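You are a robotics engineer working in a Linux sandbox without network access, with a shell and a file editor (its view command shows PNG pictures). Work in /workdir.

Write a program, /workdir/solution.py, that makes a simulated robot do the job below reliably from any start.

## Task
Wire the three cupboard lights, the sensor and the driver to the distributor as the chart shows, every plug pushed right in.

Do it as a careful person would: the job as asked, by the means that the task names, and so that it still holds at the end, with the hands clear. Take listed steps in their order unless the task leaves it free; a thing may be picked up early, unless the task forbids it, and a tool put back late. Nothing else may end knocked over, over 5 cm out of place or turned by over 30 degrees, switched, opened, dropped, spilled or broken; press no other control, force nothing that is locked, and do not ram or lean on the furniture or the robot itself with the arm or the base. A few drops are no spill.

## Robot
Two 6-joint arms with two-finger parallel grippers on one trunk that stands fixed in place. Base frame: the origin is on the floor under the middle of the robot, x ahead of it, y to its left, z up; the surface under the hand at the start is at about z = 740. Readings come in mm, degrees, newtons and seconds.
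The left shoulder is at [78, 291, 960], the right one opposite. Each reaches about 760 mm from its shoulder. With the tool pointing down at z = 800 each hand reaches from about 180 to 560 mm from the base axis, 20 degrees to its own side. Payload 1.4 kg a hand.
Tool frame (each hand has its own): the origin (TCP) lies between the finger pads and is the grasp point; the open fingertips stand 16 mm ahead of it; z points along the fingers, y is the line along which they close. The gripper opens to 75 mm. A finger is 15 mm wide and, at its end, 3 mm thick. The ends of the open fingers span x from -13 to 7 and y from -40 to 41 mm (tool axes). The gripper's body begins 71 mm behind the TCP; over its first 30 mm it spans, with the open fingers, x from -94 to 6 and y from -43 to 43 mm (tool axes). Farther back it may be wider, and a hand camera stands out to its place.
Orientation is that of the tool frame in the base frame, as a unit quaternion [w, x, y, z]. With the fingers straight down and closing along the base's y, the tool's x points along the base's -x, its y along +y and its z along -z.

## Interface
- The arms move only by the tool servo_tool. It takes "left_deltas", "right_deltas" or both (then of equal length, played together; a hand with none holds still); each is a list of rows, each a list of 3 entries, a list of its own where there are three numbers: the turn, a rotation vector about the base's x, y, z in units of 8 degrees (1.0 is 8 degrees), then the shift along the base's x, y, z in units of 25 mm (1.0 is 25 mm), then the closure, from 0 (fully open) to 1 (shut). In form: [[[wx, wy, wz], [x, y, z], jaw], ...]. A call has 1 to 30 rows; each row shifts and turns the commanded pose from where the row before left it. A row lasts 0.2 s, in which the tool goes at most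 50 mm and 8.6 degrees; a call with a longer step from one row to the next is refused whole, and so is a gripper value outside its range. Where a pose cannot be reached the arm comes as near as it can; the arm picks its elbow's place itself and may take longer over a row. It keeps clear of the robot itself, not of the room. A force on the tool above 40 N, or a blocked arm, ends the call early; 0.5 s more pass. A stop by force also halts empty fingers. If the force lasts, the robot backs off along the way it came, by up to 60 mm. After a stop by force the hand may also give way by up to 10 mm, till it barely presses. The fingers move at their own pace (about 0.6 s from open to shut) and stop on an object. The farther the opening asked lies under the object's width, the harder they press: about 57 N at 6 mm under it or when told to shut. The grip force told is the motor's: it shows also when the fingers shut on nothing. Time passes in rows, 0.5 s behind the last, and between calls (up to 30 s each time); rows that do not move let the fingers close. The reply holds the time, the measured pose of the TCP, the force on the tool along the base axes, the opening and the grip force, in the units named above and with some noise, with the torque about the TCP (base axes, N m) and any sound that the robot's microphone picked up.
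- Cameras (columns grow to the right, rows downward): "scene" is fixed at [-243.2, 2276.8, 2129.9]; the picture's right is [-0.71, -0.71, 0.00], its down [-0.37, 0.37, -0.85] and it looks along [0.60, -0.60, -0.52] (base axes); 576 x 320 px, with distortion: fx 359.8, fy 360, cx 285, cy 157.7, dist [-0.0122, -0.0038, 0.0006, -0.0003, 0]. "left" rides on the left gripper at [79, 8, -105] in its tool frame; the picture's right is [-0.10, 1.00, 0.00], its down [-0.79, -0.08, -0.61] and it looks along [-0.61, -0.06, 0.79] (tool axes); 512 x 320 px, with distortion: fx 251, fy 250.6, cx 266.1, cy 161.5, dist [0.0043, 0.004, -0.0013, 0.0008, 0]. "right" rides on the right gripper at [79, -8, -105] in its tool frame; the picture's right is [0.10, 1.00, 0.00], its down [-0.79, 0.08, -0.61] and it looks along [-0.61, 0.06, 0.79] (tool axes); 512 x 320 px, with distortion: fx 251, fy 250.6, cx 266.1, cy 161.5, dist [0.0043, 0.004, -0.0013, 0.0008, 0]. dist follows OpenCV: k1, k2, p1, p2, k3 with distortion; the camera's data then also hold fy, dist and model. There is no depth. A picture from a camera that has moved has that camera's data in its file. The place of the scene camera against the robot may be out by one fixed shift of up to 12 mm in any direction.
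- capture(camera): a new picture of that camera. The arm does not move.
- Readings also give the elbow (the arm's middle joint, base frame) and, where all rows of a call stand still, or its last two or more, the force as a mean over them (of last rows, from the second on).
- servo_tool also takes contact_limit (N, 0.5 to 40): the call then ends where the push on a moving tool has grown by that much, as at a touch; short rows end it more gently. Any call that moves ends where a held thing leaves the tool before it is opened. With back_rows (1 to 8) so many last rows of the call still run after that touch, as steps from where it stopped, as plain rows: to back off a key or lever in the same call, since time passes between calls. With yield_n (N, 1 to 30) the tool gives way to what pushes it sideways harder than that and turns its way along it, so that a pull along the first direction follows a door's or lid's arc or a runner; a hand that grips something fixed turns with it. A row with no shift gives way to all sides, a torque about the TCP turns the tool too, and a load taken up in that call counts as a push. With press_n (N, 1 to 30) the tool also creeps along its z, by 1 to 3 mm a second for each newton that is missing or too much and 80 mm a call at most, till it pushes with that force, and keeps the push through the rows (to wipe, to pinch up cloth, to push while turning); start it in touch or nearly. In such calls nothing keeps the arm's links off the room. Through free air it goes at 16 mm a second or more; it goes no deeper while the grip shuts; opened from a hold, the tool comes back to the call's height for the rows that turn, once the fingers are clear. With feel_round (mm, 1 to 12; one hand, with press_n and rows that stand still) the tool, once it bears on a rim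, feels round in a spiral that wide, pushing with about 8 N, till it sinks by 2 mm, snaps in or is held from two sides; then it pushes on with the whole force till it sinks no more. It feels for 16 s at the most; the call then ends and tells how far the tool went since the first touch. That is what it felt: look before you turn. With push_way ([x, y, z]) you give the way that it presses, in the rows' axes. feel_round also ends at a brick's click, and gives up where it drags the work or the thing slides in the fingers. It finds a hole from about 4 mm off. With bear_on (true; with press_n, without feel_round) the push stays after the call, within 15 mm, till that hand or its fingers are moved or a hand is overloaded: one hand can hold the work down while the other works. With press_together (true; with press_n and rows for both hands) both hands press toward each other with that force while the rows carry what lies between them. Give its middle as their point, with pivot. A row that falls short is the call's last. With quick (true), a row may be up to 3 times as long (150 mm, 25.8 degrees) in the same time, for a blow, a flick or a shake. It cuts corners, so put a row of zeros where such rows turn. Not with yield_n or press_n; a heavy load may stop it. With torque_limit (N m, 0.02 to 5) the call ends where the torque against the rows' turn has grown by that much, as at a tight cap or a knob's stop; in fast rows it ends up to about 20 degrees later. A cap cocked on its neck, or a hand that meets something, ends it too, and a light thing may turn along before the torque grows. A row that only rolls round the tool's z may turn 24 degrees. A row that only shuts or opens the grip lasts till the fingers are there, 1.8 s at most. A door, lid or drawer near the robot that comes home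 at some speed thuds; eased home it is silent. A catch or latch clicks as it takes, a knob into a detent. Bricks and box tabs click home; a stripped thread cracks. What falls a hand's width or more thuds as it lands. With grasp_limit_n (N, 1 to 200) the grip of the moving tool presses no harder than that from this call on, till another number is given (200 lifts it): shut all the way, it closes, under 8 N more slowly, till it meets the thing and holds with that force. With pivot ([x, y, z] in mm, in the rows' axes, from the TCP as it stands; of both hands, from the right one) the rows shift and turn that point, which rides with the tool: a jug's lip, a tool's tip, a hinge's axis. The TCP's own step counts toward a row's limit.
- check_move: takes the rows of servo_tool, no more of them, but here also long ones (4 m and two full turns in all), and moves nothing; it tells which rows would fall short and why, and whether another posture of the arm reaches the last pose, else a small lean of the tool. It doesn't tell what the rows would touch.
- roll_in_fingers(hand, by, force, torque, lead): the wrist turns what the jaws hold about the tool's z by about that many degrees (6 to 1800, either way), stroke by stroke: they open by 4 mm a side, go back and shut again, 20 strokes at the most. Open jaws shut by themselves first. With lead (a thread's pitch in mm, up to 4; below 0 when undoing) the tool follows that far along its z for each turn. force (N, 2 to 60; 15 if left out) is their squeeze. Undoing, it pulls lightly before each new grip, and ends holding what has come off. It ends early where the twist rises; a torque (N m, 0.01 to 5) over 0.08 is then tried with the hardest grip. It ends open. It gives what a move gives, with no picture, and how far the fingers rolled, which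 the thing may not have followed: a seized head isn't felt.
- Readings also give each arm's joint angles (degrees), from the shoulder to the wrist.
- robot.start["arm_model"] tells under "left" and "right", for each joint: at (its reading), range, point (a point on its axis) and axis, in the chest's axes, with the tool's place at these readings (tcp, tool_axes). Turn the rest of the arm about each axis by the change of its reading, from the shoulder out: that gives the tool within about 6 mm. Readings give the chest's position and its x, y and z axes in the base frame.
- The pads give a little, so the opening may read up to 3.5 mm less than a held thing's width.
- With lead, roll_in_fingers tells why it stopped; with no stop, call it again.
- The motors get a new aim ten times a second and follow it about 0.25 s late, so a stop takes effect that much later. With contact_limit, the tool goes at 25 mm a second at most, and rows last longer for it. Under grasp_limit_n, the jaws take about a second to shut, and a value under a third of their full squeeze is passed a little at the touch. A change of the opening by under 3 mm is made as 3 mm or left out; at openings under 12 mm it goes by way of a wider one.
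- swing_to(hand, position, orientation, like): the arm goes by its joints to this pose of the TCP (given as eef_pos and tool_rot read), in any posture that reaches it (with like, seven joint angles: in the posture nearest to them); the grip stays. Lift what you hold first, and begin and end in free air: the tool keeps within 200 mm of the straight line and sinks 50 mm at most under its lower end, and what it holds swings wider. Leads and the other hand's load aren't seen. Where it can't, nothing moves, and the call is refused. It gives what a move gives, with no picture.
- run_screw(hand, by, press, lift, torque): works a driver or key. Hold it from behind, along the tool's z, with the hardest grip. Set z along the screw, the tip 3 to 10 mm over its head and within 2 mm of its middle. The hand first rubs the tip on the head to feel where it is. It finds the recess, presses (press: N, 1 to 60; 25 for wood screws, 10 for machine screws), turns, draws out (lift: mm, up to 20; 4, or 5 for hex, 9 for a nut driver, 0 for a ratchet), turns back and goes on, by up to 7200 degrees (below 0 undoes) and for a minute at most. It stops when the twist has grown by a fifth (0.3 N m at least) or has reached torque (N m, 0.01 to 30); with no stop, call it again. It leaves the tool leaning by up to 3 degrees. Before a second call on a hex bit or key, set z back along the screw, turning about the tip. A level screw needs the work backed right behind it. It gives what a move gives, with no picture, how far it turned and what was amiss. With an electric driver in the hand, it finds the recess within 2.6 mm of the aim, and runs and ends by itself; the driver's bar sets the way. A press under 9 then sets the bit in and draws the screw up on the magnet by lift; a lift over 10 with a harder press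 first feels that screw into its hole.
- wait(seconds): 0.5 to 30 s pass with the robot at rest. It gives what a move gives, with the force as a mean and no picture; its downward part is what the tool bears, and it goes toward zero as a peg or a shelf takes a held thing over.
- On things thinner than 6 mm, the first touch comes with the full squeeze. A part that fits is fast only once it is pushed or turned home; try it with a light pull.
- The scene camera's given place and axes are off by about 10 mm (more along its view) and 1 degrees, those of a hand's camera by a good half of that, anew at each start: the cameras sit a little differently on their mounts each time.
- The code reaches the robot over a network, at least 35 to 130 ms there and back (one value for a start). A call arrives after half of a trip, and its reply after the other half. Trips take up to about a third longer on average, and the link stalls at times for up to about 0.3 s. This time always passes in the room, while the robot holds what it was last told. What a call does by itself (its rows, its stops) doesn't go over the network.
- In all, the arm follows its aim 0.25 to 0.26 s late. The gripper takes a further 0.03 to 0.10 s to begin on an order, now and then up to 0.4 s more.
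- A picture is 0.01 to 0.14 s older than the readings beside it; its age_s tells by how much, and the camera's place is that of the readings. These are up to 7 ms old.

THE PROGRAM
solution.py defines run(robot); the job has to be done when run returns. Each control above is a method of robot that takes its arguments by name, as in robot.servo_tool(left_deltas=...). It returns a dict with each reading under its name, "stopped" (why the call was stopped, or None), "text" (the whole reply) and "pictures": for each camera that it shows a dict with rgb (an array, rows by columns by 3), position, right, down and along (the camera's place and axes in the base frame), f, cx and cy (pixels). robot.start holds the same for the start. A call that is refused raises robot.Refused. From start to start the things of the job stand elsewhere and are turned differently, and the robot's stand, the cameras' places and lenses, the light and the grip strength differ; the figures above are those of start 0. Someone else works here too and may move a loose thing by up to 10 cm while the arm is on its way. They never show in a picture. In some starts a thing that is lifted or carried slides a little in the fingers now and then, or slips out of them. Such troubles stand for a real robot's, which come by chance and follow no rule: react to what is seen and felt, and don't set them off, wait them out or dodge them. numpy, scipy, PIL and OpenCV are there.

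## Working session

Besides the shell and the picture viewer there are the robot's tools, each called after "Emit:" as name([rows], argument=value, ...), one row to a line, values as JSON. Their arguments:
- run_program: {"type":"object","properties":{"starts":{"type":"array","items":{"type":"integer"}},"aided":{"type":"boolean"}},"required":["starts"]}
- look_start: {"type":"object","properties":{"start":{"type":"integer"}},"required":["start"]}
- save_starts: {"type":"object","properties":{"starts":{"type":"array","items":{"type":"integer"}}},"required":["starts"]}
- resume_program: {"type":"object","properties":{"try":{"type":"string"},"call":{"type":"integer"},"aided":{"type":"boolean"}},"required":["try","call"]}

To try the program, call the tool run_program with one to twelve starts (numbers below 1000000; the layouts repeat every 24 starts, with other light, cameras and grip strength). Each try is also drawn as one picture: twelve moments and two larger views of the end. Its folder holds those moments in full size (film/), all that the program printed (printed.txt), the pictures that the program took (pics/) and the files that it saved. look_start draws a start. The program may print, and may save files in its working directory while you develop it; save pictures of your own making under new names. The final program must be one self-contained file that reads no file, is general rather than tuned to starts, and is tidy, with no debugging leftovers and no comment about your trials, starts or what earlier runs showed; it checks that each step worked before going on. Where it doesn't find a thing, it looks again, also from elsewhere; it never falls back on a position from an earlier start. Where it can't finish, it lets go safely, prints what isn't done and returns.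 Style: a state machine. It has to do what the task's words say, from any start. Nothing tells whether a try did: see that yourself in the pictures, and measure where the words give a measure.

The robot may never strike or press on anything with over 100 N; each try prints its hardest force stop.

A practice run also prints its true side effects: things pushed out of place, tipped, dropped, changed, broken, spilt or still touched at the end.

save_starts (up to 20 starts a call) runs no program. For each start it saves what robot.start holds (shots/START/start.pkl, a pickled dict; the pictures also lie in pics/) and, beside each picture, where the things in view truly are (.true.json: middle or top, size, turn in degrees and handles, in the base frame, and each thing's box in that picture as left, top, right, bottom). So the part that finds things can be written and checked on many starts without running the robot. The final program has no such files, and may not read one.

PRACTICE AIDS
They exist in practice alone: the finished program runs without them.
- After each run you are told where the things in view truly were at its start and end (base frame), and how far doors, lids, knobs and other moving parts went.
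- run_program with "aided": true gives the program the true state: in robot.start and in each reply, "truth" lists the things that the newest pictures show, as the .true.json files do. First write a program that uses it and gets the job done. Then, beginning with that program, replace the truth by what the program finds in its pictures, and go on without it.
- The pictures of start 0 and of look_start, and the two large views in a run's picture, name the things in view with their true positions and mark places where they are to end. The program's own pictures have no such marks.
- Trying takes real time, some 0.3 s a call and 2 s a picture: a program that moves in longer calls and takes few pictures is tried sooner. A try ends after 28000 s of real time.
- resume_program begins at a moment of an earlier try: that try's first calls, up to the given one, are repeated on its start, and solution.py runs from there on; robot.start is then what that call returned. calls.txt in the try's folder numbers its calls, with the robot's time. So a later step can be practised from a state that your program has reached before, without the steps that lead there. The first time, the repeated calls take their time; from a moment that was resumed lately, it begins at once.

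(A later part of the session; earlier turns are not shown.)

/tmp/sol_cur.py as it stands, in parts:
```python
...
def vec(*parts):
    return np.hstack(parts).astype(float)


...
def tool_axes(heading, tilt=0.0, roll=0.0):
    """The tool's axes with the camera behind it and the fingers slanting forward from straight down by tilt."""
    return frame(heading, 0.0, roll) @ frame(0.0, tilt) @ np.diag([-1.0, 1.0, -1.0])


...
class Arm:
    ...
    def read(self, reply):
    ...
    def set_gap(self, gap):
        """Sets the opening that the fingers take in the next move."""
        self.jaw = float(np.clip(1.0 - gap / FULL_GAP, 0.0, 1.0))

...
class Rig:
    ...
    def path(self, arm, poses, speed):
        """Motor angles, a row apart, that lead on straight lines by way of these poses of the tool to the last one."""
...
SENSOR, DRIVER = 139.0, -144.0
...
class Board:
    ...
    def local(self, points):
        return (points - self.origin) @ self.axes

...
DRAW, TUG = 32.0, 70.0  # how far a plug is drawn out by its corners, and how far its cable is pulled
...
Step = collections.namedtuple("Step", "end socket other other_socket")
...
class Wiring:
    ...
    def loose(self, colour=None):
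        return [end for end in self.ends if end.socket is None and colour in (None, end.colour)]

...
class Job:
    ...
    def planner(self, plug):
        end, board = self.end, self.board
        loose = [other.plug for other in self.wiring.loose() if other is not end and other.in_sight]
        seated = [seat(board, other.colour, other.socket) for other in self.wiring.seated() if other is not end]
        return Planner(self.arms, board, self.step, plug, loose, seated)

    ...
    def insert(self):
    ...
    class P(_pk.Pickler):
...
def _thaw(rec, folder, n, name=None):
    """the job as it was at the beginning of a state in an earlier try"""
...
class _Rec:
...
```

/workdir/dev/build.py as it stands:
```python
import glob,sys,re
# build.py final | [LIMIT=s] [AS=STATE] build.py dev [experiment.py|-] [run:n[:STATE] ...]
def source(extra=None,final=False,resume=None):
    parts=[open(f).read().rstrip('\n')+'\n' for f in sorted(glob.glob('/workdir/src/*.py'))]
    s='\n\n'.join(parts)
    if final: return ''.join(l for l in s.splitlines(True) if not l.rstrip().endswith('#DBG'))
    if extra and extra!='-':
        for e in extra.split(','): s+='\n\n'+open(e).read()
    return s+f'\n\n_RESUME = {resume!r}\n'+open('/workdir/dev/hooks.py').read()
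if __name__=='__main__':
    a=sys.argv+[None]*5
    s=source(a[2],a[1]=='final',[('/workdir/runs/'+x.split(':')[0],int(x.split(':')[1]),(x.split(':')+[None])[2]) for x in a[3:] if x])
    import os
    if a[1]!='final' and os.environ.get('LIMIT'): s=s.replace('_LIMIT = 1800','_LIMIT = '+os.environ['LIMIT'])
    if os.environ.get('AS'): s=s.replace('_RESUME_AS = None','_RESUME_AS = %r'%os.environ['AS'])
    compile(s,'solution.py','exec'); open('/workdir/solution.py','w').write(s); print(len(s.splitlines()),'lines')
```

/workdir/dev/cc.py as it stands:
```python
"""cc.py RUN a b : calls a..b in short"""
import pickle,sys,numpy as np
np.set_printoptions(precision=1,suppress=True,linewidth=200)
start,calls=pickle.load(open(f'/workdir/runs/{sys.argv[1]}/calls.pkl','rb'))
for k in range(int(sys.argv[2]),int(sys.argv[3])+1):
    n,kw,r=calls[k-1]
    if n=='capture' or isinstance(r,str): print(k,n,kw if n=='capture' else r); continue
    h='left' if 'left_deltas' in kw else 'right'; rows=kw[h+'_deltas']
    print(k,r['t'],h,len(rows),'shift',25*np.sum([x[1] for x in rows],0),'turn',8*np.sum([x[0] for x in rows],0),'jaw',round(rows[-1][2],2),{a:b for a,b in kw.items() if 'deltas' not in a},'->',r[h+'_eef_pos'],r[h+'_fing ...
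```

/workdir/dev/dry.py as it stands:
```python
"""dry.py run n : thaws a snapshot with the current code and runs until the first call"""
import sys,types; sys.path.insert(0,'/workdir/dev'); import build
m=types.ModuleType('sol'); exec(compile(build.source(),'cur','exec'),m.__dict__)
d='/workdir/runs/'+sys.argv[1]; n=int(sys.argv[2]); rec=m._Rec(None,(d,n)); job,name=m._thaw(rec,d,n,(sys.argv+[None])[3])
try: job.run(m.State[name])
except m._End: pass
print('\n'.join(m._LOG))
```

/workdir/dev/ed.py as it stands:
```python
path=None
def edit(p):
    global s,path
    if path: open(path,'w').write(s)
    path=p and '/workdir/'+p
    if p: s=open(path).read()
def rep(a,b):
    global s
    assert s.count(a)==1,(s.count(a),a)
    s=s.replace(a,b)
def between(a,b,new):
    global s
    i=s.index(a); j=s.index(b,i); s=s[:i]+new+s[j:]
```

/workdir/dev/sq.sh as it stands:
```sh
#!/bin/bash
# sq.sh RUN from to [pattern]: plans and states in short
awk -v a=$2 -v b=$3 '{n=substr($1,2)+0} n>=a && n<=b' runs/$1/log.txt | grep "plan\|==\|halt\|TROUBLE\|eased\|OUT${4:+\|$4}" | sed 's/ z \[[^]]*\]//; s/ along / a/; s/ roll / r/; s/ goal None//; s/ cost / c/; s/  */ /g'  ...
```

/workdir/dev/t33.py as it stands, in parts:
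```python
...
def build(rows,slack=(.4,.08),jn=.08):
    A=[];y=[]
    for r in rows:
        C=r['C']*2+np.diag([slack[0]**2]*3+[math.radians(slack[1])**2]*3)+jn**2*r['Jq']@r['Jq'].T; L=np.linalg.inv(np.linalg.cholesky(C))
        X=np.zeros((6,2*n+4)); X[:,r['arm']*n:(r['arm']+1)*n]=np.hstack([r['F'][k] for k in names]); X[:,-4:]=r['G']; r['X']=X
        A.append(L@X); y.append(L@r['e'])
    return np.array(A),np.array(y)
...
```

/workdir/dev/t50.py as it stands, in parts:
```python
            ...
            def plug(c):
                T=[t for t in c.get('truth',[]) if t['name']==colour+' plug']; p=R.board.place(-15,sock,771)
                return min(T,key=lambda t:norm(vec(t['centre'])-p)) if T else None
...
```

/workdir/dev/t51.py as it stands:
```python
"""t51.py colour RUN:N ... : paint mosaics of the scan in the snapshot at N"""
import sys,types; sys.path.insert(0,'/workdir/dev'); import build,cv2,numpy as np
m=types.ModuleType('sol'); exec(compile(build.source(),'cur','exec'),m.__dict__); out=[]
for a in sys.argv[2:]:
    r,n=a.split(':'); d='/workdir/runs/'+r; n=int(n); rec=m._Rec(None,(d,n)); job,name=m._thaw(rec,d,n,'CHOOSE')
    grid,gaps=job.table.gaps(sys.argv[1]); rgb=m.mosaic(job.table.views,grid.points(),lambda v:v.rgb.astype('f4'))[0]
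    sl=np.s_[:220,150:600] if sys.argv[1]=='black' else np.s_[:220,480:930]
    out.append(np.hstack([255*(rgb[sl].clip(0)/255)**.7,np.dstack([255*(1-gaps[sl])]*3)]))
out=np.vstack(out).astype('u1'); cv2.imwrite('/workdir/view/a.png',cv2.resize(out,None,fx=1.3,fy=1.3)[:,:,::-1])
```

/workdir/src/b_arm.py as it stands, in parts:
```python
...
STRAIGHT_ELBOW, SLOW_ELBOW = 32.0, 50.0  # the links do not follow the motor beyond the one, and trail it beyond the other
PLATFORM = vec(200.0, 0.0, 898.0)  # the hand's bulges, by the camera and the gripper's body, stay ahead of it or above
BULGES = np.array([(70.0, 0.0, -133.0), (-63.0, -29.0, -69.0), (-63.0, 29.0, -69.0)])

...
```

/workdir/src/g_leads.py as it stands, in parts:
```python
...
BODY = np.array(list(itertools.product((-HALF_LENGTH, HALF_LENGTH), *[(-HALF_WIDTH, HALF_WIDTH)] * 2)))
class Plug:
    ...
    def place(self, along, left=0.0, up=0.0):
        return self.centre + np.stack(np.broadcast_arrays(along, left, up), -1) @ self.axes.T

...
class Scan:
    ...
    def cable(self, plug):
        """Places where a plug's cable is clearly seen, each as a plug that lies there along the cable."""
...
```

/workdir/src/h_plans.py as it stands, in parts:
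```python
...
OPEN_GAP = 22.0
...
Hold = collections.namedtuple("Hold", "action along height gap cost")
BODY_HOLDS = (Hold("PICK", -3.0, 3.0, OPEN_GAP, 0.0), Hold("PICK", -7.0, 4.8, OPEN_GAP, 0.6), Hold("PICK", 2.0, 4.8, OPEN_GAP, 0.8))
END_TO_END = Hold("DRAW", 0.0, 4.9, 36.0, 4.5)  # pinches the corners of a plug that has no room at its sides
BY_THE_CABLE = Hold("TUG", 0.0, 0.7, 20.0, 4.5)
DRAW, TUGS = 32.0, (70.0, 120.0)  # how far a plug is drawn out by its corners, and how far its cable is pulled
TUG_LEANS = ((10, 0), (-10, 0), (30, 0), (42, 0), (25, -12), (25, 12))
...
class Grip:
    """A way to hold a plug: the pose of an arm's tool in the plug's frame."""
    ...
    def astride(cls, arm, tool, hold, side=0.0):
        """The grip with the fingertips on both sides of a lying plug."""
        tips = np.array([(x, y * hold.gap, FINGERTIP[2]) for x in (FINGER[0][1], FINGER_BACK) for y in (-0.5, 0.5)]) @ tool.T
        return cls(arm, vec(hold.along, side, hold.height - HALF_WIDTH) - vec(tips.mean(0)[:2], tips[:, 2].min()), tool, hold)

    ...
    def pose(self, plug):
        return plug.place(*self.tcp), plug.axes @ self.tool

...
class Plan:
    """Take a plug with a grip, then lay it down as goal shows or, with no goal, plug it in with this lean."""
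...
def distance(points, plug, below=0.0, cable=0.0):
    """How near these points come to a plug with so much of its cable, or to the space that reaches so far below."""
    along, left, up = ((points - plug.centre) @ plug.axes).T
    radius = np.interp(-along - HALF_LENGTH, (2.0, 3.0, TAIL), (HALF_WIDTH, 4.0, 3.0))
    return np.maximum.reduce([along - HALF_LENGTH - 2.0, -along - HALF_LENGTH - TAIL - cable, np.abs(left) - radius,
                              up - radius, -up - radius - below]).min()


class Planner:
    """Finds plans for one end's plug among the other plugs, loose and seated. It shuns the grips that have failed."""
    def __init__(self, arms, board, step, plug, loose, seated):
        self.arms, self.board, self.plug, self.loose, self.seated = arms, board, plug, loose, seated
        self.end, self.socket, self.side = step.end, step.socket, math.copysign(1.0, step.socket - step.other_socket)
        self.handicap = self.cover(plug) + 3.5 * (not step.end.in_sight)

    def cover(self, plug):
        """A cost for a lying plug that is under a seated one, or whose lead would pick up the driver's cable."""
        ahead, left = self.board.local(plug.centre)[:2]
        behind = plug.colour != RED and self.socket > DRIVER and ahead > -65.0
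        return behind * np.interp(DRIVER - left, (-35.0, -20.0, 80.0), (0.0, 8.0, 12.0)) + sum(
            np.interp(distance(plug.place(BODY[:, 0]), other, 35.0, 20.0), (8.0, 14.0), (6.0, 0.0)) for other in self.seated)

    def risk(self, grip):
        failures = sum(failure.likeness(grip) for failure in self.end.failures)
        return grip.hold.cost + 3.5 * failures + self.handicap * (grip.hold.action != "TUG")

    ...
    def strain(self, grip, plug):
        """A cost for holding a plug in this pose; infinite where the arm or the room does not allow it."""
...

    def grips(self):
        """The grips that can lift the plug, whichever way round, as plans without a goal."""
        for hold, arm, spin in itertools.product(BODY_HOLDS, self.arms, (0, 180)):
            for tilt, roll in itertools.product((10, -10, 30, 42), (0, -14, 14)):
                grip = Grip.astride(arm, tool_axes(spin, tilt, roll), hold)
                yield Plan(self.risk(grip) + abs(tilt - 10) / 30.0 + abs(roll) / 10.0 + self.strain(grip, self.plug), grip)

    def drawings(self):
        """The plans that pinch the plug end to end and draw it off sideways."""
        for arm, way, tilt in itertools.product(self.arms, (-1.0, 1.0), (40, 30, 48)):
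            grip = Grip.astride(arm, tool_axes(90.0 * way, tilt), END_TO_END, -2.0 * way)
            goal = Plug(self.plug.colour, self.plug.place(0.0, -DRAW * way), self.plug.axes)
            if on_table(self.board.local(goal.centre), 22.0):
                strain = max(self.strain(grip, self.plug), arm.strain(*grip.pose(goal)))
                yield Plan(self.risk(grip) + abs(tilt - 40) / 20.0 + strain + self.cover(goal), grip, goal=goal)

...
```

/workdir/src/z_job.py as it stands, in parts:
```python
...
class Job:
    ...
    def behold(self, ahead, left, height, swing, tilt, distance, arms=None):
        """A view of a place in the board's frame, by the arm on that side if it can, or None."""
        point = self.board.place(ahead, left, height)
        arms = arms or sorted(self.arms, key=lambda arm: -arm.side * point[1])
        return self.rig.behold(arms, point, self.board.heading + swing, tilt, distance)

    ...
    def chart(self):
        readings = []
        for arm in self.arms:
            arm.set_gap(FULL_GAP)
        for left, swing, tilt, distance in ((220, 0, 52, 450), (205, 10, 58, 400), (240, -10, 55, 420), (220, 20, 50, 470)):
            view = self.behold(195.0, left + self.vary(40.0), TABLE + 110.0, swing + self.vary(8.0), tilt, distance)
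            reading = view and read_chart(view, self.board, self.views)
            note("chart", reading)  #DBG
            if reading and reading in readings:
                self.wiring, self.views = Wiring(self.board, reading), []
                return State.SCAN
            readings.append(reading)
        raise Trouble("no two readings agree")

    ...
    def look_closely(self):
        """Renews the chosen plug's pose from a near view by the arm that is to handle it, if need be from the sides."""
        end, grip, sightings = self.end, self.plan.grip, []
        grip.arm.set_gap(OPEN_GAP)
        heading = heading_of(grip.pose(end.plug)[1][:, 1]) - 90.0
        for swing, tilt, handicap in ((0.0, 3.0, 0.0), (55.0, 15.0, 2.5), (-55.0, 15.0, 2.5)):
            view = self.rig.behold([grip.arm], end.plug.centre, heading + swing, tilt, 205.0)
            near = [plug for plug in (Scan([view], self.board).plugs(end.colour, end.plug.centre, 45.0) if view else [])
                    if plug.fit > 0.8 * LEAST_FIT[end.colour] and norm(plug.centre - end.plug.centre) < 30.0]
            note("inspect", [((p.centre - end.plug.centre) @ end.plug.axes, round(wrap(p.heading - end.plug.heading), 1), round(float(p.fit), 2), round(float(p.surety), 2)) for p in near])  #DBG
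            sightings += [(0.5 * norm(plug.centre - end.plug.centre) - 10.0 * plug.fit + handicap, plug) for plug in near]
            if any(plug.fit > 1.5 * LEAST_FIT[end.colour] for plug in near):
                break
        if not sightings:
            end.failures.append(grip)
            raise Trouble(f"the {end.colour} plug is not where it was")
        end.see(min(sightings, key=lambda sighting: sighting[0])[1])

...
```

```bash
cd /workdir && cat > /tmp/e.py <<'E'
exec(open('/workdir/dev/ed.py').read())
edit('src/h_plans.py')
rep('''        self.handicap = self.cover(plug)''','''        self.behind = plug.colour != RED and self.socket > DRIVER and board.local(plug.centre)[0] > -62.0
        self.handicap = self.cover(plug)''')
between('    def cover(self, plug):','    def risk(self, grip):','''    def cover(self, plug):
        """A cost for a lying plug that is under a seated one, or whose lead runs behind the driver's cable."""
        under = sum(np.interp(distance(plug.place(BODY[:, 0]), other, 35.0, 20.0), (8.0, 14.0), (6.0, 0.0)) for other in self.seated)
        return under + self.behind * np.interp(DRIVER - self.board.local(plug.centre)[1], (-35.0, -15.0, 80.0), (0.0, 8.0, 12.0))

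''')
rep('(70.0, 120.0)','(70.0, 105.0, 140.0)')
edit(None)
E
python3 /tmp/e.py; for r in 032_start196:172 032_start212:179 030_start157:118 030_start160:222 030_start167:215 030_start165:85 030_start146:533 030_start146:745 030_start148:580; do python3 dev/dry.py ${r%:*} ${r#*:} CHOOSE | grep "plan\|TROU" | cut -c1-250; done; dev/sq.sh 032_start203 400 700 "inspect\|scan white" | cut -c1-220 | head -40
```

```text
[172 266s] plan white [ -26. -185.] -85 to -16.0 right cost 6.2 z [-0.49752546  0.04968316 -0.8660254 ] rev TUG along -89 roll 0.0 goal ([-96.0, -64.0], -85)
[179 274s] plan white [ -14. -154.] -74 to -16.0 left cost 5.8 z [ 0.49735137 -0.05139663 -0.8660254 ]  TUG along -65 roll 0.0 goal ([-83.0, -32.0], -74)
[118 182s] plan white [ -27. -226.] -94 to 48.0 right cost 8.2 z [-0.43308633  0.16293875 -0.88650279] rev TUG along -137 roll 0.0 goal ([-98.0, -105.0], -94)
[222 332s] plan white [ -19. -185.] -60 to -16.0 left cost 6.0 z [ 0.47187786 -0.16532176 -0.8660254 ]  TUG along -88 roll 0.0 goal ([-88.0, -63.0], -60)
[215 336s] plan white [ -31. -205.] -85 to -16.0 left cost 6.4 z [ 0.49849653  0.03874547 -0.8660254 ]  TUG along -113 roll 0.0 goal ([-101.0, -83.0], -85)
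[85 115s] plan black [ -15. -152.] -86 to 80.0 left cost 6.5 z [ 0.48224504  0.13205953 -0.8660254 ]  TUG along -59 roll 0.0 goal ([-87.0, -31.0], -86)
[533 975s] plan black [-50.  42.] -64 to 80.0 right cost 5.9 z [ 0.22459786  0.44671669 -0.8660254 ]  TUG along -52 roll 0.0 goal ([-111.0, 77.0], -64)
[745 1394s] plan black [-6. 78.] 90 to 139.0 right cost 5.9 z [ 0.4913192  -0.09276551 -0.8660254 ]  TUG along -65 roll 0.0 goal ([-98.0, 129.0], 90)
[580 1046s] plan black [-32. 213.] 7 to 139.0 right cost 6.0 z [ 0.56289452  0.36178104 -0.74314483]  TUG along -91 roll 0.0 goal ([-84.0, 122.0], 7)
[408 735s] scan white 3 [([-192.0, -149.0], -79, 2.1, 1.3), ([-109.0, 313.0], 54, 1.7, 0.6), ([-28.0, 302.0], 56, 1.7, 0.6)] > CHOOSE
[408 735s] plan white [-192. -149.] -79 to -223.0 right c0.5 PICK a-3 r0 > INSPECT
[411 744s] inspect [(array([0.03, 0.5 , 0. ]), -2.5, 2.01, 1.27)]
[411 744s] plan white [-191. -149.] -81 to -223.0 right c0.5 PICK a-3 r0 > PICK > GAUGE > INSERT
[440 793s] eased [ 0.45 -0.93 -1.14] [-5.4 3.5 3. ] 12.1 snap > SCAN
[458 817s] scan white 2 [([-28.0, 302.0], 58, 1.7, 0.8), ([-109.0, 313.0], 53, 1.7, 0.6)] > CHOOSE
[458 817s] plan black [-56. 351.] 5 to 139.0 right c7.2 TUG a-126 r0.0 goal ([-74.0, 283.0], 5) > TUG > SCAN
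[486 868s] scan white 2 [([-108.0, 318.0], 44, 1.7, 0.7), ([-28.0, 302.0], 56, 1.6, 0.6)] > CHOOSE
[486 868s] TROUBLE CHOOSE no hand can take the white plug > RECOVER > SCAN
[502 894s] scan white 2 [([-107.0, 318.0], 45, 1.6, 1.0), ([-26.0, 302.0], 51, 1.4, 0.3)] > CHOOSE
[502 894s] plan black [-93. 293.] 12 to 139.0 right c5.6 PICK a-7 r0.0 goal ([-46.0, 139.0], -53) > INSPECT
[505 902s] inspect [(array([-1.32, 0.01, 0. ]), 1.0, 1.17, 0.79)]
[505 902s] plan black [-93. 292.] 13 to 139.0 right c5.1 PICK a-7 r0.0 goal ([-46.0, 139.0], -52) > PICK > LAY > SCAN
[530 947s] scan white 2 [([-108.0, 318.0], 41, 1.7, 1.2), ([-27.0, 302.0], 56, 1.4, 0.6)] > CHOOSE
[530 947s] TROUBLE CHOOSE no hand can take the white plug > RECOVER > SCAN
[545 971s] scan white 2 [([-106.0, 318.0], 40, 1.5, 0.9), ([-26.0, 303.0], 61, 1.4, 1.0)] > CHOOSE
[545 971s] TROUBLE CHOOSE no hand can take the white plug > RECOVER > SCAN
[559 993s] scan white 2 [([-108.0, 318.0], 38, 1.8, 0.7), ([-29.0, 303.0], 56, 1.5, 0.4)] > CHOOSE
[559 993s] TROUBLE CHOOSE no hand can take the white plug > RECOVER > SCAN
[574 1017s] scan white 2 [([-107.0, 318.0], 41, 1.6, 1.2), ([-25.0, 303.0], 54, 1.4, 0.3)] > CHOOSE
[574 1017s] TROUBLE CHOOSE no hand can take the white plug > RECOVER > SCAN
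[579 1030s] TROUBLE SCAN the left arm was stopped: out of reach > RECOVER > SCAN
[594 1054s] scan white 2 [([-108.0, 318.0], 41, 1.7, 1.1), ([-27.0, 303.0], 54, 1.4, 0.4), ([-7.0, -244.0], 46, 0.9, 0.3)] > CHOOSE
[594 1054s] TROUBLE CHOOSE no hand can take the white plug > RECOVER > SCAN
[609 1076s] scan white 2 [([-107.0, 318.0], 41, 1.6, 1.1), ([-27.0, 303.0], 56, 1.5, 0.5)] > CHOOSE
[609 1076s] TROUBLE CHOOSE no hand can take the white plug > RECOVER > SCAN
[627 1109s] TROUBLE SCAN the left arm was stopped: out of reach > RECOVER > SCAN
[642 1132s] scan white 2 [([-108.0, 318.0], 40, 1.6, 1.1), ([-27.0, 302.0], 60, 1.5, 1.0)] > CHOOSE
[642 1132s] TROUBLE CHOOSE no hand can take the white plug > RECOVER > SCAN
[656 1153s] scan white 2 [([-108.0, 318.0], 41, 1.8, 0.7), ([-28.0, 303.0], 58, 1.5, 0.6)] > CHOOSE
[656 1153s] TROUBLE CHOOSE no hand can take the white plug > RECOVER > FINISH
```

```bash
cd /workdir && python3 dev/dry.py 032_start203 530 CHOOSE | grep "plan\|cable\|TROU" | cut -c1-350; python3 dev/cc.py 032_start203 574 580; sed -i "s/sl=np.s_\[:220,150:600\] if sys.argv\[1\]=='black'/sl=np.s_[:220,150:600] if sys.argv[1]!='red'/" dev/t51.py; python3 dev/t51.py white 032_start203:530
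```

```text
[530 947s]    cable [([-6.0, 243.0], -136, 1.0), ([-4.0, 219.0], -136, 0.9), ([-7.0, 124.0], -146, 0.9), ([-3.0, 195.0], -136, 0.8), ([-10.0, 267.0], -116, 0.8), ([0.0, 171.0], -136, 0.7), ([-1.0, 147.0], -146, 0.6)]
[530 947s] TROUBLE CHOOSE no hand can take the white plug
574 capture {'camera': 'right'}
575 1021.6 right 3 shift [0. 0. 0.] turn [0. 0. 0.] jaw 0.71 {} -> [300.6, -442.3, 853.4] 21.8 [-1.4, 2.1, 0.0] [-31.3  16.6   0.  115.2  46.9  89.    0.5]  
576 1023.3 right 6 shift [-59.5 -24.7   2.1] turn [  0.3  -1.5 -28.5] jaw 1.0 {} -> [241.9, -469.8, 854.6] 0.0 [2.7, -3.4, -0.5] [-46.2   9.7   0.  123.6  45.   88.7  13.4]  
577 capture {'camera': 'right'}
578 1025.2 right 6 shift [ -1.3  41.2 149.2] turn [-1.3  0.8 30.1] jaw 1.0 {} -> [239.2, -428.0, 999.5] 0.0 [-0.9, -1.1, -2.5] [-35.4  -3.    0.  102.8  78.7  88.9  -4.5]  
579 1030.2 left 27 shift [ -52.7 -754.8 -166.9] turn [ -22.2  -30.6 -132.7] jaw 1.0 {} -> [178.2, -288.9, 844.3] 0.0 [-2.1, 9.9, 0.0] [ 76.3  57.5   0.   55.5  30.5  77.2 -16.2]  
580 1031.9 left 3 shift [0. 0. 0.] turn [0. 0. 0.] jaw 0.71 {} -> [184.9, -289.3, 845.7] 21.8 [1.4, -0.8, 0.5] [ 75.9  57.4   0.   55.5  30.   78.1 -16.3]  
```

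View /workdir/view/a.png

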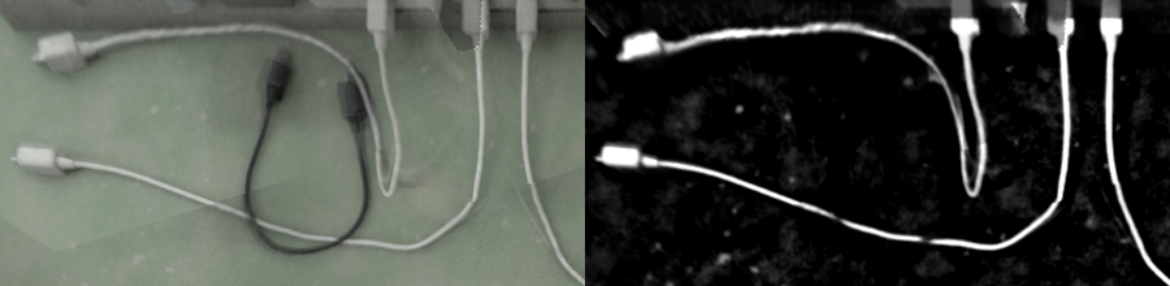

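```bash
cd /workdir && cat > dev/t53.py <<'E'
import sys,types; sys.path.insert(0,'/workdir/dev'); import build,numpy as np,itertools
m=types.ModuleType('sol'); exec(compile(build.source(),'cur','exec'),m.__dict__)
d='/workdir/runs/032_start203'; n=530; rec=m._Rec(None,(d,n)); job,name=m._thaw(rec,d,n,'CHOOSE')
for end in job.wiring.loose('white'):
  job.step=m.Step(end,213.,None,0.); job.end=end; P=job.planner(end.plug); print(end.plug)
  for arm in job.arms:
   for roll in (-14,0,14):
    rows=[]
    for tilt in (36,42,46,50):
        rows.append([])
        for yaw in (-45,-35,-25,-12,0,12):
            g=m.Grip.astride(arm,m.tool_axes(yaw,tilt,roll),m.Hold("PICK",-5,3.,22+abs(yaw)/4,0)); s=P.strain(g,end.plug)
            rows[-1].append('%4.1f'%s if s<99 else '   r' if arm.strain(*g.pose(end.plug))>99 else '   x')
    if any('.' in x or 'x' in x for r in rows for x in r): print(arm.hand,'roll',roll); print('\n'.join(' '.join(r) for r in rows))
E
python3 dev/t53.py
```

```text
<white [646.6 -33.7 746.5] h41 f1.67 s2.35>
left roll -14
   r    r    r    r    r    r
 2.5    r    r    r    r    r
 1.0  1.4    r    r    r    r
   x    x    x    r    r    r
left roll 0
   r    r    r    r    r    r
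   r    r    r    r    r    r
   r    r    r    r    r    r
   x    r    r    r    r    r
right roll -14
   r    r    r  1.6  1.0  0.9
   r    r  0.9  0.3  0.2  0.2
   r  0.9  0.3  0.1  0.1  0.1
   x    x    x    x    x    x
right roll 0
   r    r  2.6  2.3    r    r
 1.3  0.7  0.5  0.4  0.6  1.3
 0.6  0.2  0.2  0.2  0.2  0.6
   x    x    x    x    x    x
right roll 14
 0.9  1.0  1.3    r    r    r
 0.2  0.2  0.2  0.7  2.0    r
 0.1  0.1  0.1  0.2  0.8    r
   x    x    x    x    x    x
<white [ 691.7 -102.2  746.5] h56 f1.38 s1.39>
right roll -14
   r    r    r    r    r    r
   r  1.2  0.8  0.8    x    r
 0.9  0.5  0.3    x    x    x
   x    x    x    x    x    x
right roll 0
   r    r    r    r    r    r
 1.4  1.4  1.8    r    r    r
 0.6  0.6  0.7    x    r    r
   x    x    x    x    r    r
right roll 14
   r    r    r    r    r    r
   x    x    r    r    r    r
   x    x    x    r    r    r
   x    x    x    r    r    r
```

```bash
cd /workdir && cat > /tmp/e.py <<'E'
exec(open('/workdir/dev/ed.py').read())
edit('src/h_plans.py')
rep('END_TO_END = Hold(','ASLANT = Hold("PICK", -3.0, 3.0, 29.0, 2.0)  # the closing fingers turn a plug that lies at the edge of reach\nEND_TO_END = Hold(')
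between('    def grips(self):','    def drawings(self):','''    def grips(self):
        """The grips that can lift the plug, whichever way round, as plans without a goal."""
        poses = [*itertools.product(BODY_HOLDS, (0, 180), (10, -10, 30, 42)), *itertools.product([ASLANT], (-25, 25), (41, 45))]
        for (hold, spin, tilt), arm, roll in itertools.product(poses, self.arms, (0, -14, 14)):
            grip = Grip.astride(arm, tool_axes(spin, tilt, roll), hold)
            yield Plan(self.risk(grip) + abs(tilt - 10) / 30.0 + abs(roll) / 10.0 + self.strain(grip, self.plug), grip)

''')
edit('src/b_arm.py')
rep("PLATFORM = vec(200.0, 0.0, 898.0)  # the hand's bulges, by the camera and the gripper's body, stay ahead of it or above\nBULGES = np.array([(70.0, 0.0, -133.0), (-63.0, -29.0, -69.0), (-63.0, 29.0, -69.0)])",
"PLATFORM = vec(200.0, 0.0, 898.0)  # the hand's bulges (camera, gripper's body, fingers) stay ahead of it or above\nBULGES = np.array([(70.0, 0.0, -133.0), (-63.0, -29.0, -69.0), (-63.0, 29.0, -69.0), (0.0, -15.0, 0.0), (0.0, 15.0, 0.0)])")
edit(None)
E
python3 /tmp/e.py; python3 dev/dry.py 032_start203 530 CHOOSE | grep "plan\|TROU" | cut -c1-350;  python3 dev/dry.py 032_start203 458 CHOOSE | grep "plan\|TROU" | cut -c1-350; dev/sq.sh 032_start203 80 400 | cut -c1-200
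```

```text
[530 947s] plan white [-27. 302.] 56 to 213.0 right cost 9.4 z [ 0.64085638 -0.29883624 -0.70710678]  PICK along -3 roll 0.0 goal ([-87.0, 202.0], 56)
[458 817s] plan black [-56. 351.] 5 to 139.0 right cost 6.7 z [ 0.52197371  0.41866361 -0.74314483]  TUG along -144 roll 0.0 goal ([-91.0, 215.0], 5)
[82 115s] == CHOOSE
[82 115s] plan black [-69. -7.] -135 to 80.0 right c3.2 rev PICK a-3 r0.0 goal ([-56.0, 110.0], -55) > INSPECT
[85 125s] plan black [-69. -6.] -138 to 80.0 right c3.0 rev PICK a-3 r0.0 goal ([-56.0, 110.0], -58) > PICK > LAY > SCAN > CHOOSE
[109 171s] plan white [ -20. -114.] -132 to 48.0 right c8.0 rev PICK a-3 r0.0 goal ([-128.0, -126.0], -98) > INSPECT
[112 182s] plan white [ -20. -112.] -135 to 48.0 right c8.1 rev PICK a-3 r0.0 goal ([-128.0, -124.0], -100) > PICK > LAY > CHOOSE
[122 206s] plan white [-127. -124.] -100 to 48.0 right c0.5 PICK a-3 r0 > INSPECT
[124 213s] plan white [-131. -139.] -126 to 48.0 right c3.3 rev PICK a-3 r0.0 goal ([-133.0, -133.0], -106) > PICK > LAY > CHOOSE
[136 237s] plan white [-133. -133.] -105 to 48.0 right c0.9 PICK a-3 r0 > INSPECT
[138 244s] plan white [-137. -138.] -121 to 48.0 right c2.1 PICK a-3 r0 > PICK > GAUGE > INSERT
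[160 286s] eased [-0.46 0.42 -1.18] [-5.4 0.5 -0.5] 12.1 snap > SCAN > CHOOSE
[176 308s] plan white [ -90. -151.] -134 to -16.0 right c3.7 rev PICK a-3 r0.0 goal ([-117.0, -163.0], -99) > INSPECT
[179 318s] plan white [ -89. -149.] -135 to -16.0 right c3.7 rev PICK a-3 r0.0 goal ([-117.0, -162.0], -100) > PICK > LAY > CHOOSE
[190 339s] plan white [-117. -160.] -100 to -16.0 right c0.4 PICK a-3 r0 > INSPECT
[192 346s] plan white [-118. -166.] -115 to -16.0 right c0.9 PICK a-3 r0 > PICK > GAUGE > INSERT
[218 396s] eased [-1.6 0.92 -1.14] [-5. 1.6 -1.1] 12.1 snap > SCAN > CHOOSE
[234 417s] plan white [-143. 382.] 37 to -48.0 left c6.6 DRAW a0 r0.0 goal ([-174.0, 386.0], 37) > INSPECT
[234 417s] TROUBLE INSPECT the white plug is not where it was > RECOVER > SCAN > CHOOSE > SCAN > CHOOSE
[266 466s] plan white [-141. 383.] 36 to -48.0 right c8.2 TUG a-82 r0.0 goal ([-158.0, 315.0], 36) > TUG
[275 488s] TROUBLE TUG the fingers did not close on the cable > RECOVER > SCAN > CHOOSE > SCAN > CHOOSE
[304 532s] plan white [-141. 382.] 42 to -48.0 right c9.3 TUG a-59 r0.0 goal ([-158.0, 314.0], 42) > TUG > SCAN > CHOOSE
[328 576s] plan white [-148. 314.] 32 to -48.0 right c2.1 PICK a-3 r0 > INSPECT
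[332 589s] plan white [-149. 313.] 32 to -48.0 right c2.1 PICK a-3 r0 > PICK > GAUGE > INSERT
[360 648s] eased [ 1.16 0.11 -0.77] [-2. 1.8 1.4] 11.7 snap > SCAN > CHOOSE
[378 672s] plan red [-130. -260.] 103 to -80.0 right c4.7 rev PICK a-3 r0.0 goal ([-46.0, -110.0], 53) > INSPECT
[381 684s] plan red [-128. -263.] 100 to -80.0 right c4.7 rev PICK a-3 r0.0 goal ([-46.0, -110.0], 50) > PICK > LAY > SCAN
```

```bash
cd /workdir && python3 dev/pu.py 032 | tail -30 | cut -c1-200; grep -h "peak MB" runs/032_*/log.txt | cut -d' ' -f4,7 | tr '\n' ';'; echo; grep -B6 "TROUBLE INSPECT" runs/032_start194/log.txt | grep -v margin | cut -c1-200; grep -h "in hand" runs/032_*/log.txt | awk '{print int($5/4)*4}' | sort -n | uniq -c | tr '\n' ';'
```

```text
196 red -80.0 left @694 p0.0 r0.0 f0.0/0.4 g11.8 [0.0,1.2](0.0,0) 0:2.2,1,0 4:-4.6,-1,1 7:-6.9,0,2 
196 red -80.0 right @801 p-31.0 r7.75 f1.5/1.64 g12.2 [0.0,3.8](-4.0,0) 0:11.3,-2,-9 
196 red -80.0 right @849 p0.0 r0.0 f0.0/1.9 g12.2 RESEAT 0:7.7,-0,0 4:7.6,-1,-0 7:7.6,-1,0 10:7.9,-2,0 13:7.7,-2,0 16:7.7,-2,0 16:7.4,-2,0 19:7.0,-2,1 !blk 22:6.3,-2,-1 !blk 
206 black 139.0 left @568 p-9.0 r3.14 f3.5/1.1 g12.1 [0.0,1.2](0.0,0) 0:15.6,2,-4 4:15.4,2,-6 
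212 red -80.0 right @673 p7.0 r1.61 f-1.0/1.63 g11.9 [0.0,1.2](0.0,0) 0:10.6,2,-3 4:10.4,3,-8 
212 red -80.0 right @689 p1.0 r0.94 f-1.5/1.63 g11.9 [0.0,3.8](0.0,0) 0:10.0,-1,-2 4:8.5,-1,-2 7:8.5,-1,-2 10:6.9,-1,-1 13:5.8,-1,-1 16:4.7,-1,-2 16:4.2,-1,-2 19:3.6,-1,-2 !blk 22:2.7,-2,-3 !blk 
212 red -80.0 right @689 p1.0 r0.94 f-1.5/1.63 g11.9 RESEAT 0:3.2,-0,0 4:3.4,-1,-0 7:3.4,-1,0 10:3.3,-1,0 13:2.9,-1,0 16:2.2,-1,0 16:2.0,-1,0 19:1.8,-1,0 22:1.5,-1,0 SNAP
[(('black', 1, False), 1), (('black', 1, True), 22), (('red', 1, False), 3), (('red', 1, True), 10), (('red', 2, False), 1), (('red', 3, False), 1), (('red', 3, True), 1), (('white', 1, True), 70)]
[(10, 52), (13, 30), (16, 17), (19, 3), (22, 1)]
63.758515976 349;85.634927608 320;64.039206338 347;101.313080309 316;78.297513198 346;62.704250075 353;121.081672784 314;73.036000528 335;63.992916983 328;74.855464333 348;59.894612022 358;69.886886343 338;
[264 418s] plan white [-141.  340.] 97 to -48.0 right cost 2.8 z [ 0.67  0.   -0.74]  PICK along -3 roll 0 goal None
[264 418s] == INSPECT
[264 418s] inspect []
[264 418s] inspect []
[264 418s] inspect []
[264 418s] TROUBLE INSPECT the white plug is not where it was
--
[282 442s] plan white [-141.  339.] 95 to -48.0 right cost 5.2 z [ 0.67  0.   -0.74]  PICK along -7 roll 0 goal None
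[282 442s] == INSPECT
[282 442s] inspect []
[282 442s] inspect []
[282 442s] inspect []
[282 442s] TROUBLE INSPECT the white plug is not where it was
      1 -28;      1 -20;      1 -16;      2 -8;      2 -4;    101 0;      1 4;      1 20;
```

```bash
cd /workdir && sed -n '/^\[849 /,$p' runs/032_start196/log.txt | grep -v "settle\|shove\|margin\|scan " | cut -c1-120 | head -70 | cut -d' ' -f1,3-; cat src/i_outlines.py
```

```text
[849 in hand 0.0 0.0 0.0 1.9 12.2 | -10.022091962822051 0.0 12.896720988843425 -0.897086553194641 0.0 0.441854858
[849 == INSERT
[851 offsets [(16.0, array([-0.6,  0.5]))]
[860 probe [0.0, 1.5] (0.0, 0)
[862   push 1.5 [ 8.95 -0.29 -1.42] [-5.9 -2.5  1. ] 
[863   push 4 [ 6.54 -0.41 -1.37] [-1.8  1.6  1.4] 
[864   push 7 [ 6.19 -0.97 -0.98] [-7.1 -0.5  0.6] 
[865   push 10 [ 1.62 -1.43 -0.56] [-14.8  -2.7   0.3] snap
[867   eased [ 0.72 -0.69 -1.99] [-6.2 -1.9  1. ] 12.2 snap
[869 == VERIFY
[872 in socket white 297.0 -1.0 0.98
[874 in socket white 213.0 0.5 0.97
[876 in socket black 139.0 0.5 0.86
[878 in socket black 80.0 1.5 0.85
[881 in socket white 48.0 2.0 0.94
[884 in socket white -16.0 -0.5 0.94
[886 in socket white -48.0 -1.0 0.96
[888 in socket red -80.0 -0.5 0.56
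[890 in socket red -80.0 0.0 0.55
[892 in socket red -80.0 -0.5 0.7
[892 == RESEAT
[897 down [ 0.18 -1.16  1.39] [-2.4 -1.5  1.1]
[899 shut [0.85 1.12 0.79] [ 0.13 -0.29  0.23] 12.2 [1.2 0.5 2.9]
[901   push 1.5 [ 7.67 -0.34  0.07] [-3.6 -0.1  1.2] 
[902   push 4 [ 7.64 -0.63 -0.42] [-2.9  0.1  3.1] 
[903   push 7 [ 7.58 -1.05  0.39] [-3.   2.1  3.6] 
[904   push 10 [ 7.9  -1.74  0.37] [-16.4  -3.4   0.2] 
[905   push 10.0 [ 7.72 -1.82  0.44] [-14.9  -2.2   1.2] 
[906   push 10.0 [ 7.68 -2.02  0.34] [-13.4  -1.7   1.1] 
[907   push 10.0 [ 7.37 -2.23  0.44] [-13.9  -0.9   2.5] 
[908   push 10.0 [ 7.03 -2.06  0.56] [-13.   -1.    1.8] 
[909   stopped: stopped in row 15 (right hand): the arm was blocked; the commanded pose is now the measured one
[909   push 10.0 [ 6.35 -2.43 -1.32] [-3.5 -1.3 -3.6] 
[910   stopped: stopped in row 17 (right hand): the arm was blocked; the commanded pose is now the measured one
[912   eased [ 6.51 -1.01 -1.79] [2.4 2.  1.9] 12.2 
[914 == VERIFY
[917 in socket white 297.0 -1.0 0.98
[919 in socket white 213.0 0.5 0.98
[921 in socket black 139.0 0.5 0.86
[923 in socket black 80.0 1.0 0.88
[926 in socket white 48.0 1.0 0.92
[929 in socket white -16.0 0.5 0.93
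[931 in socket white -48.0 0.0 0.97
[933 in socket white -223.0 1.5 0.97
[933 == FINISH
[934 cpu 101.313080309 peak MB 316
# ----------------------------------------------------------------------------------------------------------------
# A plug's outline against the table tells how it sits in the fingers, or in its socket
# ----------------------------------------------------------------------------------------------------------------


def paint_of(view, board, colour):
    return np.ascontiguousarray(paints(view, board)[..., COLOURS.index(colour)])


def shade_of(view, board, colour):
    """Like the plug's paint, but a white plug also shows where the fingers' shadow falls on it."""
    paint = paint_of(view, board, colour)
    return np.maximum(paint, greyness(relief_of(view, board)[0])) if colour == WHITE else paint


def sit_in_hand(views, board, grip, colour):
    """The held plug's pitch and shift against the grip, from views in which only the background differs.

    The camera looks along the plug from behind and above. It sees the plug's outline, and a bright ridge on its rear
    top edge. Points in the plug's upright plane are complex numbers. Most plugs sit just as they lay: level.
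    """
    view, paint = views[0], np.min([shade_of(each, board, colour) for each in views], 0)
    light = np.log(np.mean([each.rgb for each in views], (0, 3), np.float32) + 10.0)
    axes = view.tool @ grip.tool.T
    plug = Plug(colour, view.tcp - axes @ grip.tcp, axes)
    eye = complex(*((view.eye - plug.centre) @ axes)[::2])
    lefts = np.arange(-4.5, 4.6, 1.0)
    height = np.full(len(lefts), HALF_WIDTH) if view.gap < 15.0 else math.sqrt(2.0) * HALF_WIDTH - np.abs(lefts)
    pitch, along, slip = np.mgrid[-40.0:30.1, -7.0:7.1:0.5, -2.0:2.1].reshape(3, -1)
    rise = np.maximum(-0.25 * pitch, 0.12 * pitch) + slip * (0.35 + 0.06 * np.abs(pitch)) + height.max() - HALF_WIDTH
    roundings = ((-1, 1, 0.0), (1, 1, 0.0 if colour == WHITE else 0.35), (-1, -1, 1.2), (1, -1, 1.2))
    corners = np.array([ahead * (HALF_LENGTH - inset) + 1j * up * (height - inset) for ahead, up, inset in roundings])
    rays = corners * np.exp(1j * np.radians(pitch))[:, None, None] + (along + 1j * rise)[:, None, None] - eye

    def shade(image, edge, above):
        point = eye + edge * (1.0 + 1j * above / np.abs(edge))
        return lookup(image, *view.project(plug.place(point.real, lefts, point.imag)))

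    def steps(way):
        """The fall of the paint across the upper (1) or the lower (-1) outline, for each pose and each column."""
        edge = np.take_along_axis(rays, (way * np.angle(-rays / eye)).argmax(1)[:, None], 1)[:, 0]
        return shade(paint, edge, -way) - shade(paint, edge, way)

    over, crest, under = [shade(light, rays[:, 0], above).mean(1) for above in (1.85, -0.15, -2.15)]
    ridge = (np.minimum(crest - over, 0.3) + np.minimum(crest - under, 0.3)) / 0.6
    ridge_shows = np.clip(np.angle(rays[:, 1] / rays[:, 0]).mean(1) * abs(eye) / 3.0 - 1.0, 0.0, 1.0)
    fit = steps(1).mean(1) + 0.8 * np.sort(steps(-1), 1)[:, -3:].mean(1) + 0.7 * ridge_shows * np.maximum(ridge - 0.3, 0.0)
    oddity = 0.2 * (1.0 - np.exp(-(pitch / 1.5) ** 2)) + 0.003 * np.abs(pitch) + 0.02 * slip ** 2 + 0.005 * along ** 2
    best = (fit - oddity).argmax()
    note("in hand", pitch[best], rise[best].round(2), along[best], fit[best].round(2), view.gap, "|", *grip.tcp, *grip.tool.ravel())  #DBG
    return pitch[best], vec(along[best], 0.0, rise[best])


def sit_in_socket(view, board, colour, socket):
    """How far a plug stands out of its socket by the place of its rear and tail; infinite if it is not there."""
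    grid = board.plan(-8.0, socket + 18.0, SOCKET_HEIGHT - 0.5 * HALF_WIDTH, (96, 73), 0.5)
    paint, seen = view.sample(grid.points(), paint_of(view, board, colour))
    behind, aside = np.meshgrid(np.arange(-8.0, 12.0, 0.5), np.arange(-10.0, 10.1, 0.5), indexing="ij")
    shape = np.abs(aside) < np.interp(behind, (-0.1, 0.1, TAIL, TAIL + 0.1), (HALF_WIDTH, 4.0, 2.7, CABLE_RADIUS))
    fits = cv2.matchTemplate(paint * seen, blur(shape.astype(np.float32), 1.5), cv2.TM_CCOEFF_NORMED).max(1)
    note("in socket", colour, socket, 16.0 + 0.5 * fits.argmax() - 2 * HALF_LENGTH, fits.max().round(2))  #DBG
    return 16.0 + 0.5 * fits.argmax() - 2 * HALF_LENGTH if fits.max() > 0.6 else math.inf
```

```bash
cd /workdir && cat > /tmp/e.py <<'E'
exec(open('/workdir/dev/ed.py').read())
edit('src/z_job.py')
rep('''            view = self.rig.behold([grip.arm], end.plug.centre, heading + swing, tilt, 205.0)
''','''            sight = end.plug.centre, heading + swing, tilt, 205.0
            view = self.rig.behold([grip.arm], *sight) or self.rig.behold(self.arms, *sight)
''')
rep('''        grip.arm.set_gap(OPEN_GAP)
        heading =''','''        for arm in self.arms:
            arm.set_gap(OPEN_GAP)
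        heading =''')
edit(None)
E
python3 /tmp/e.py; LIMIT=2400 python3 dev/build.py dev && rm -rf old/src033 && cp -r src old/src033
```

```text
2395 lines
```

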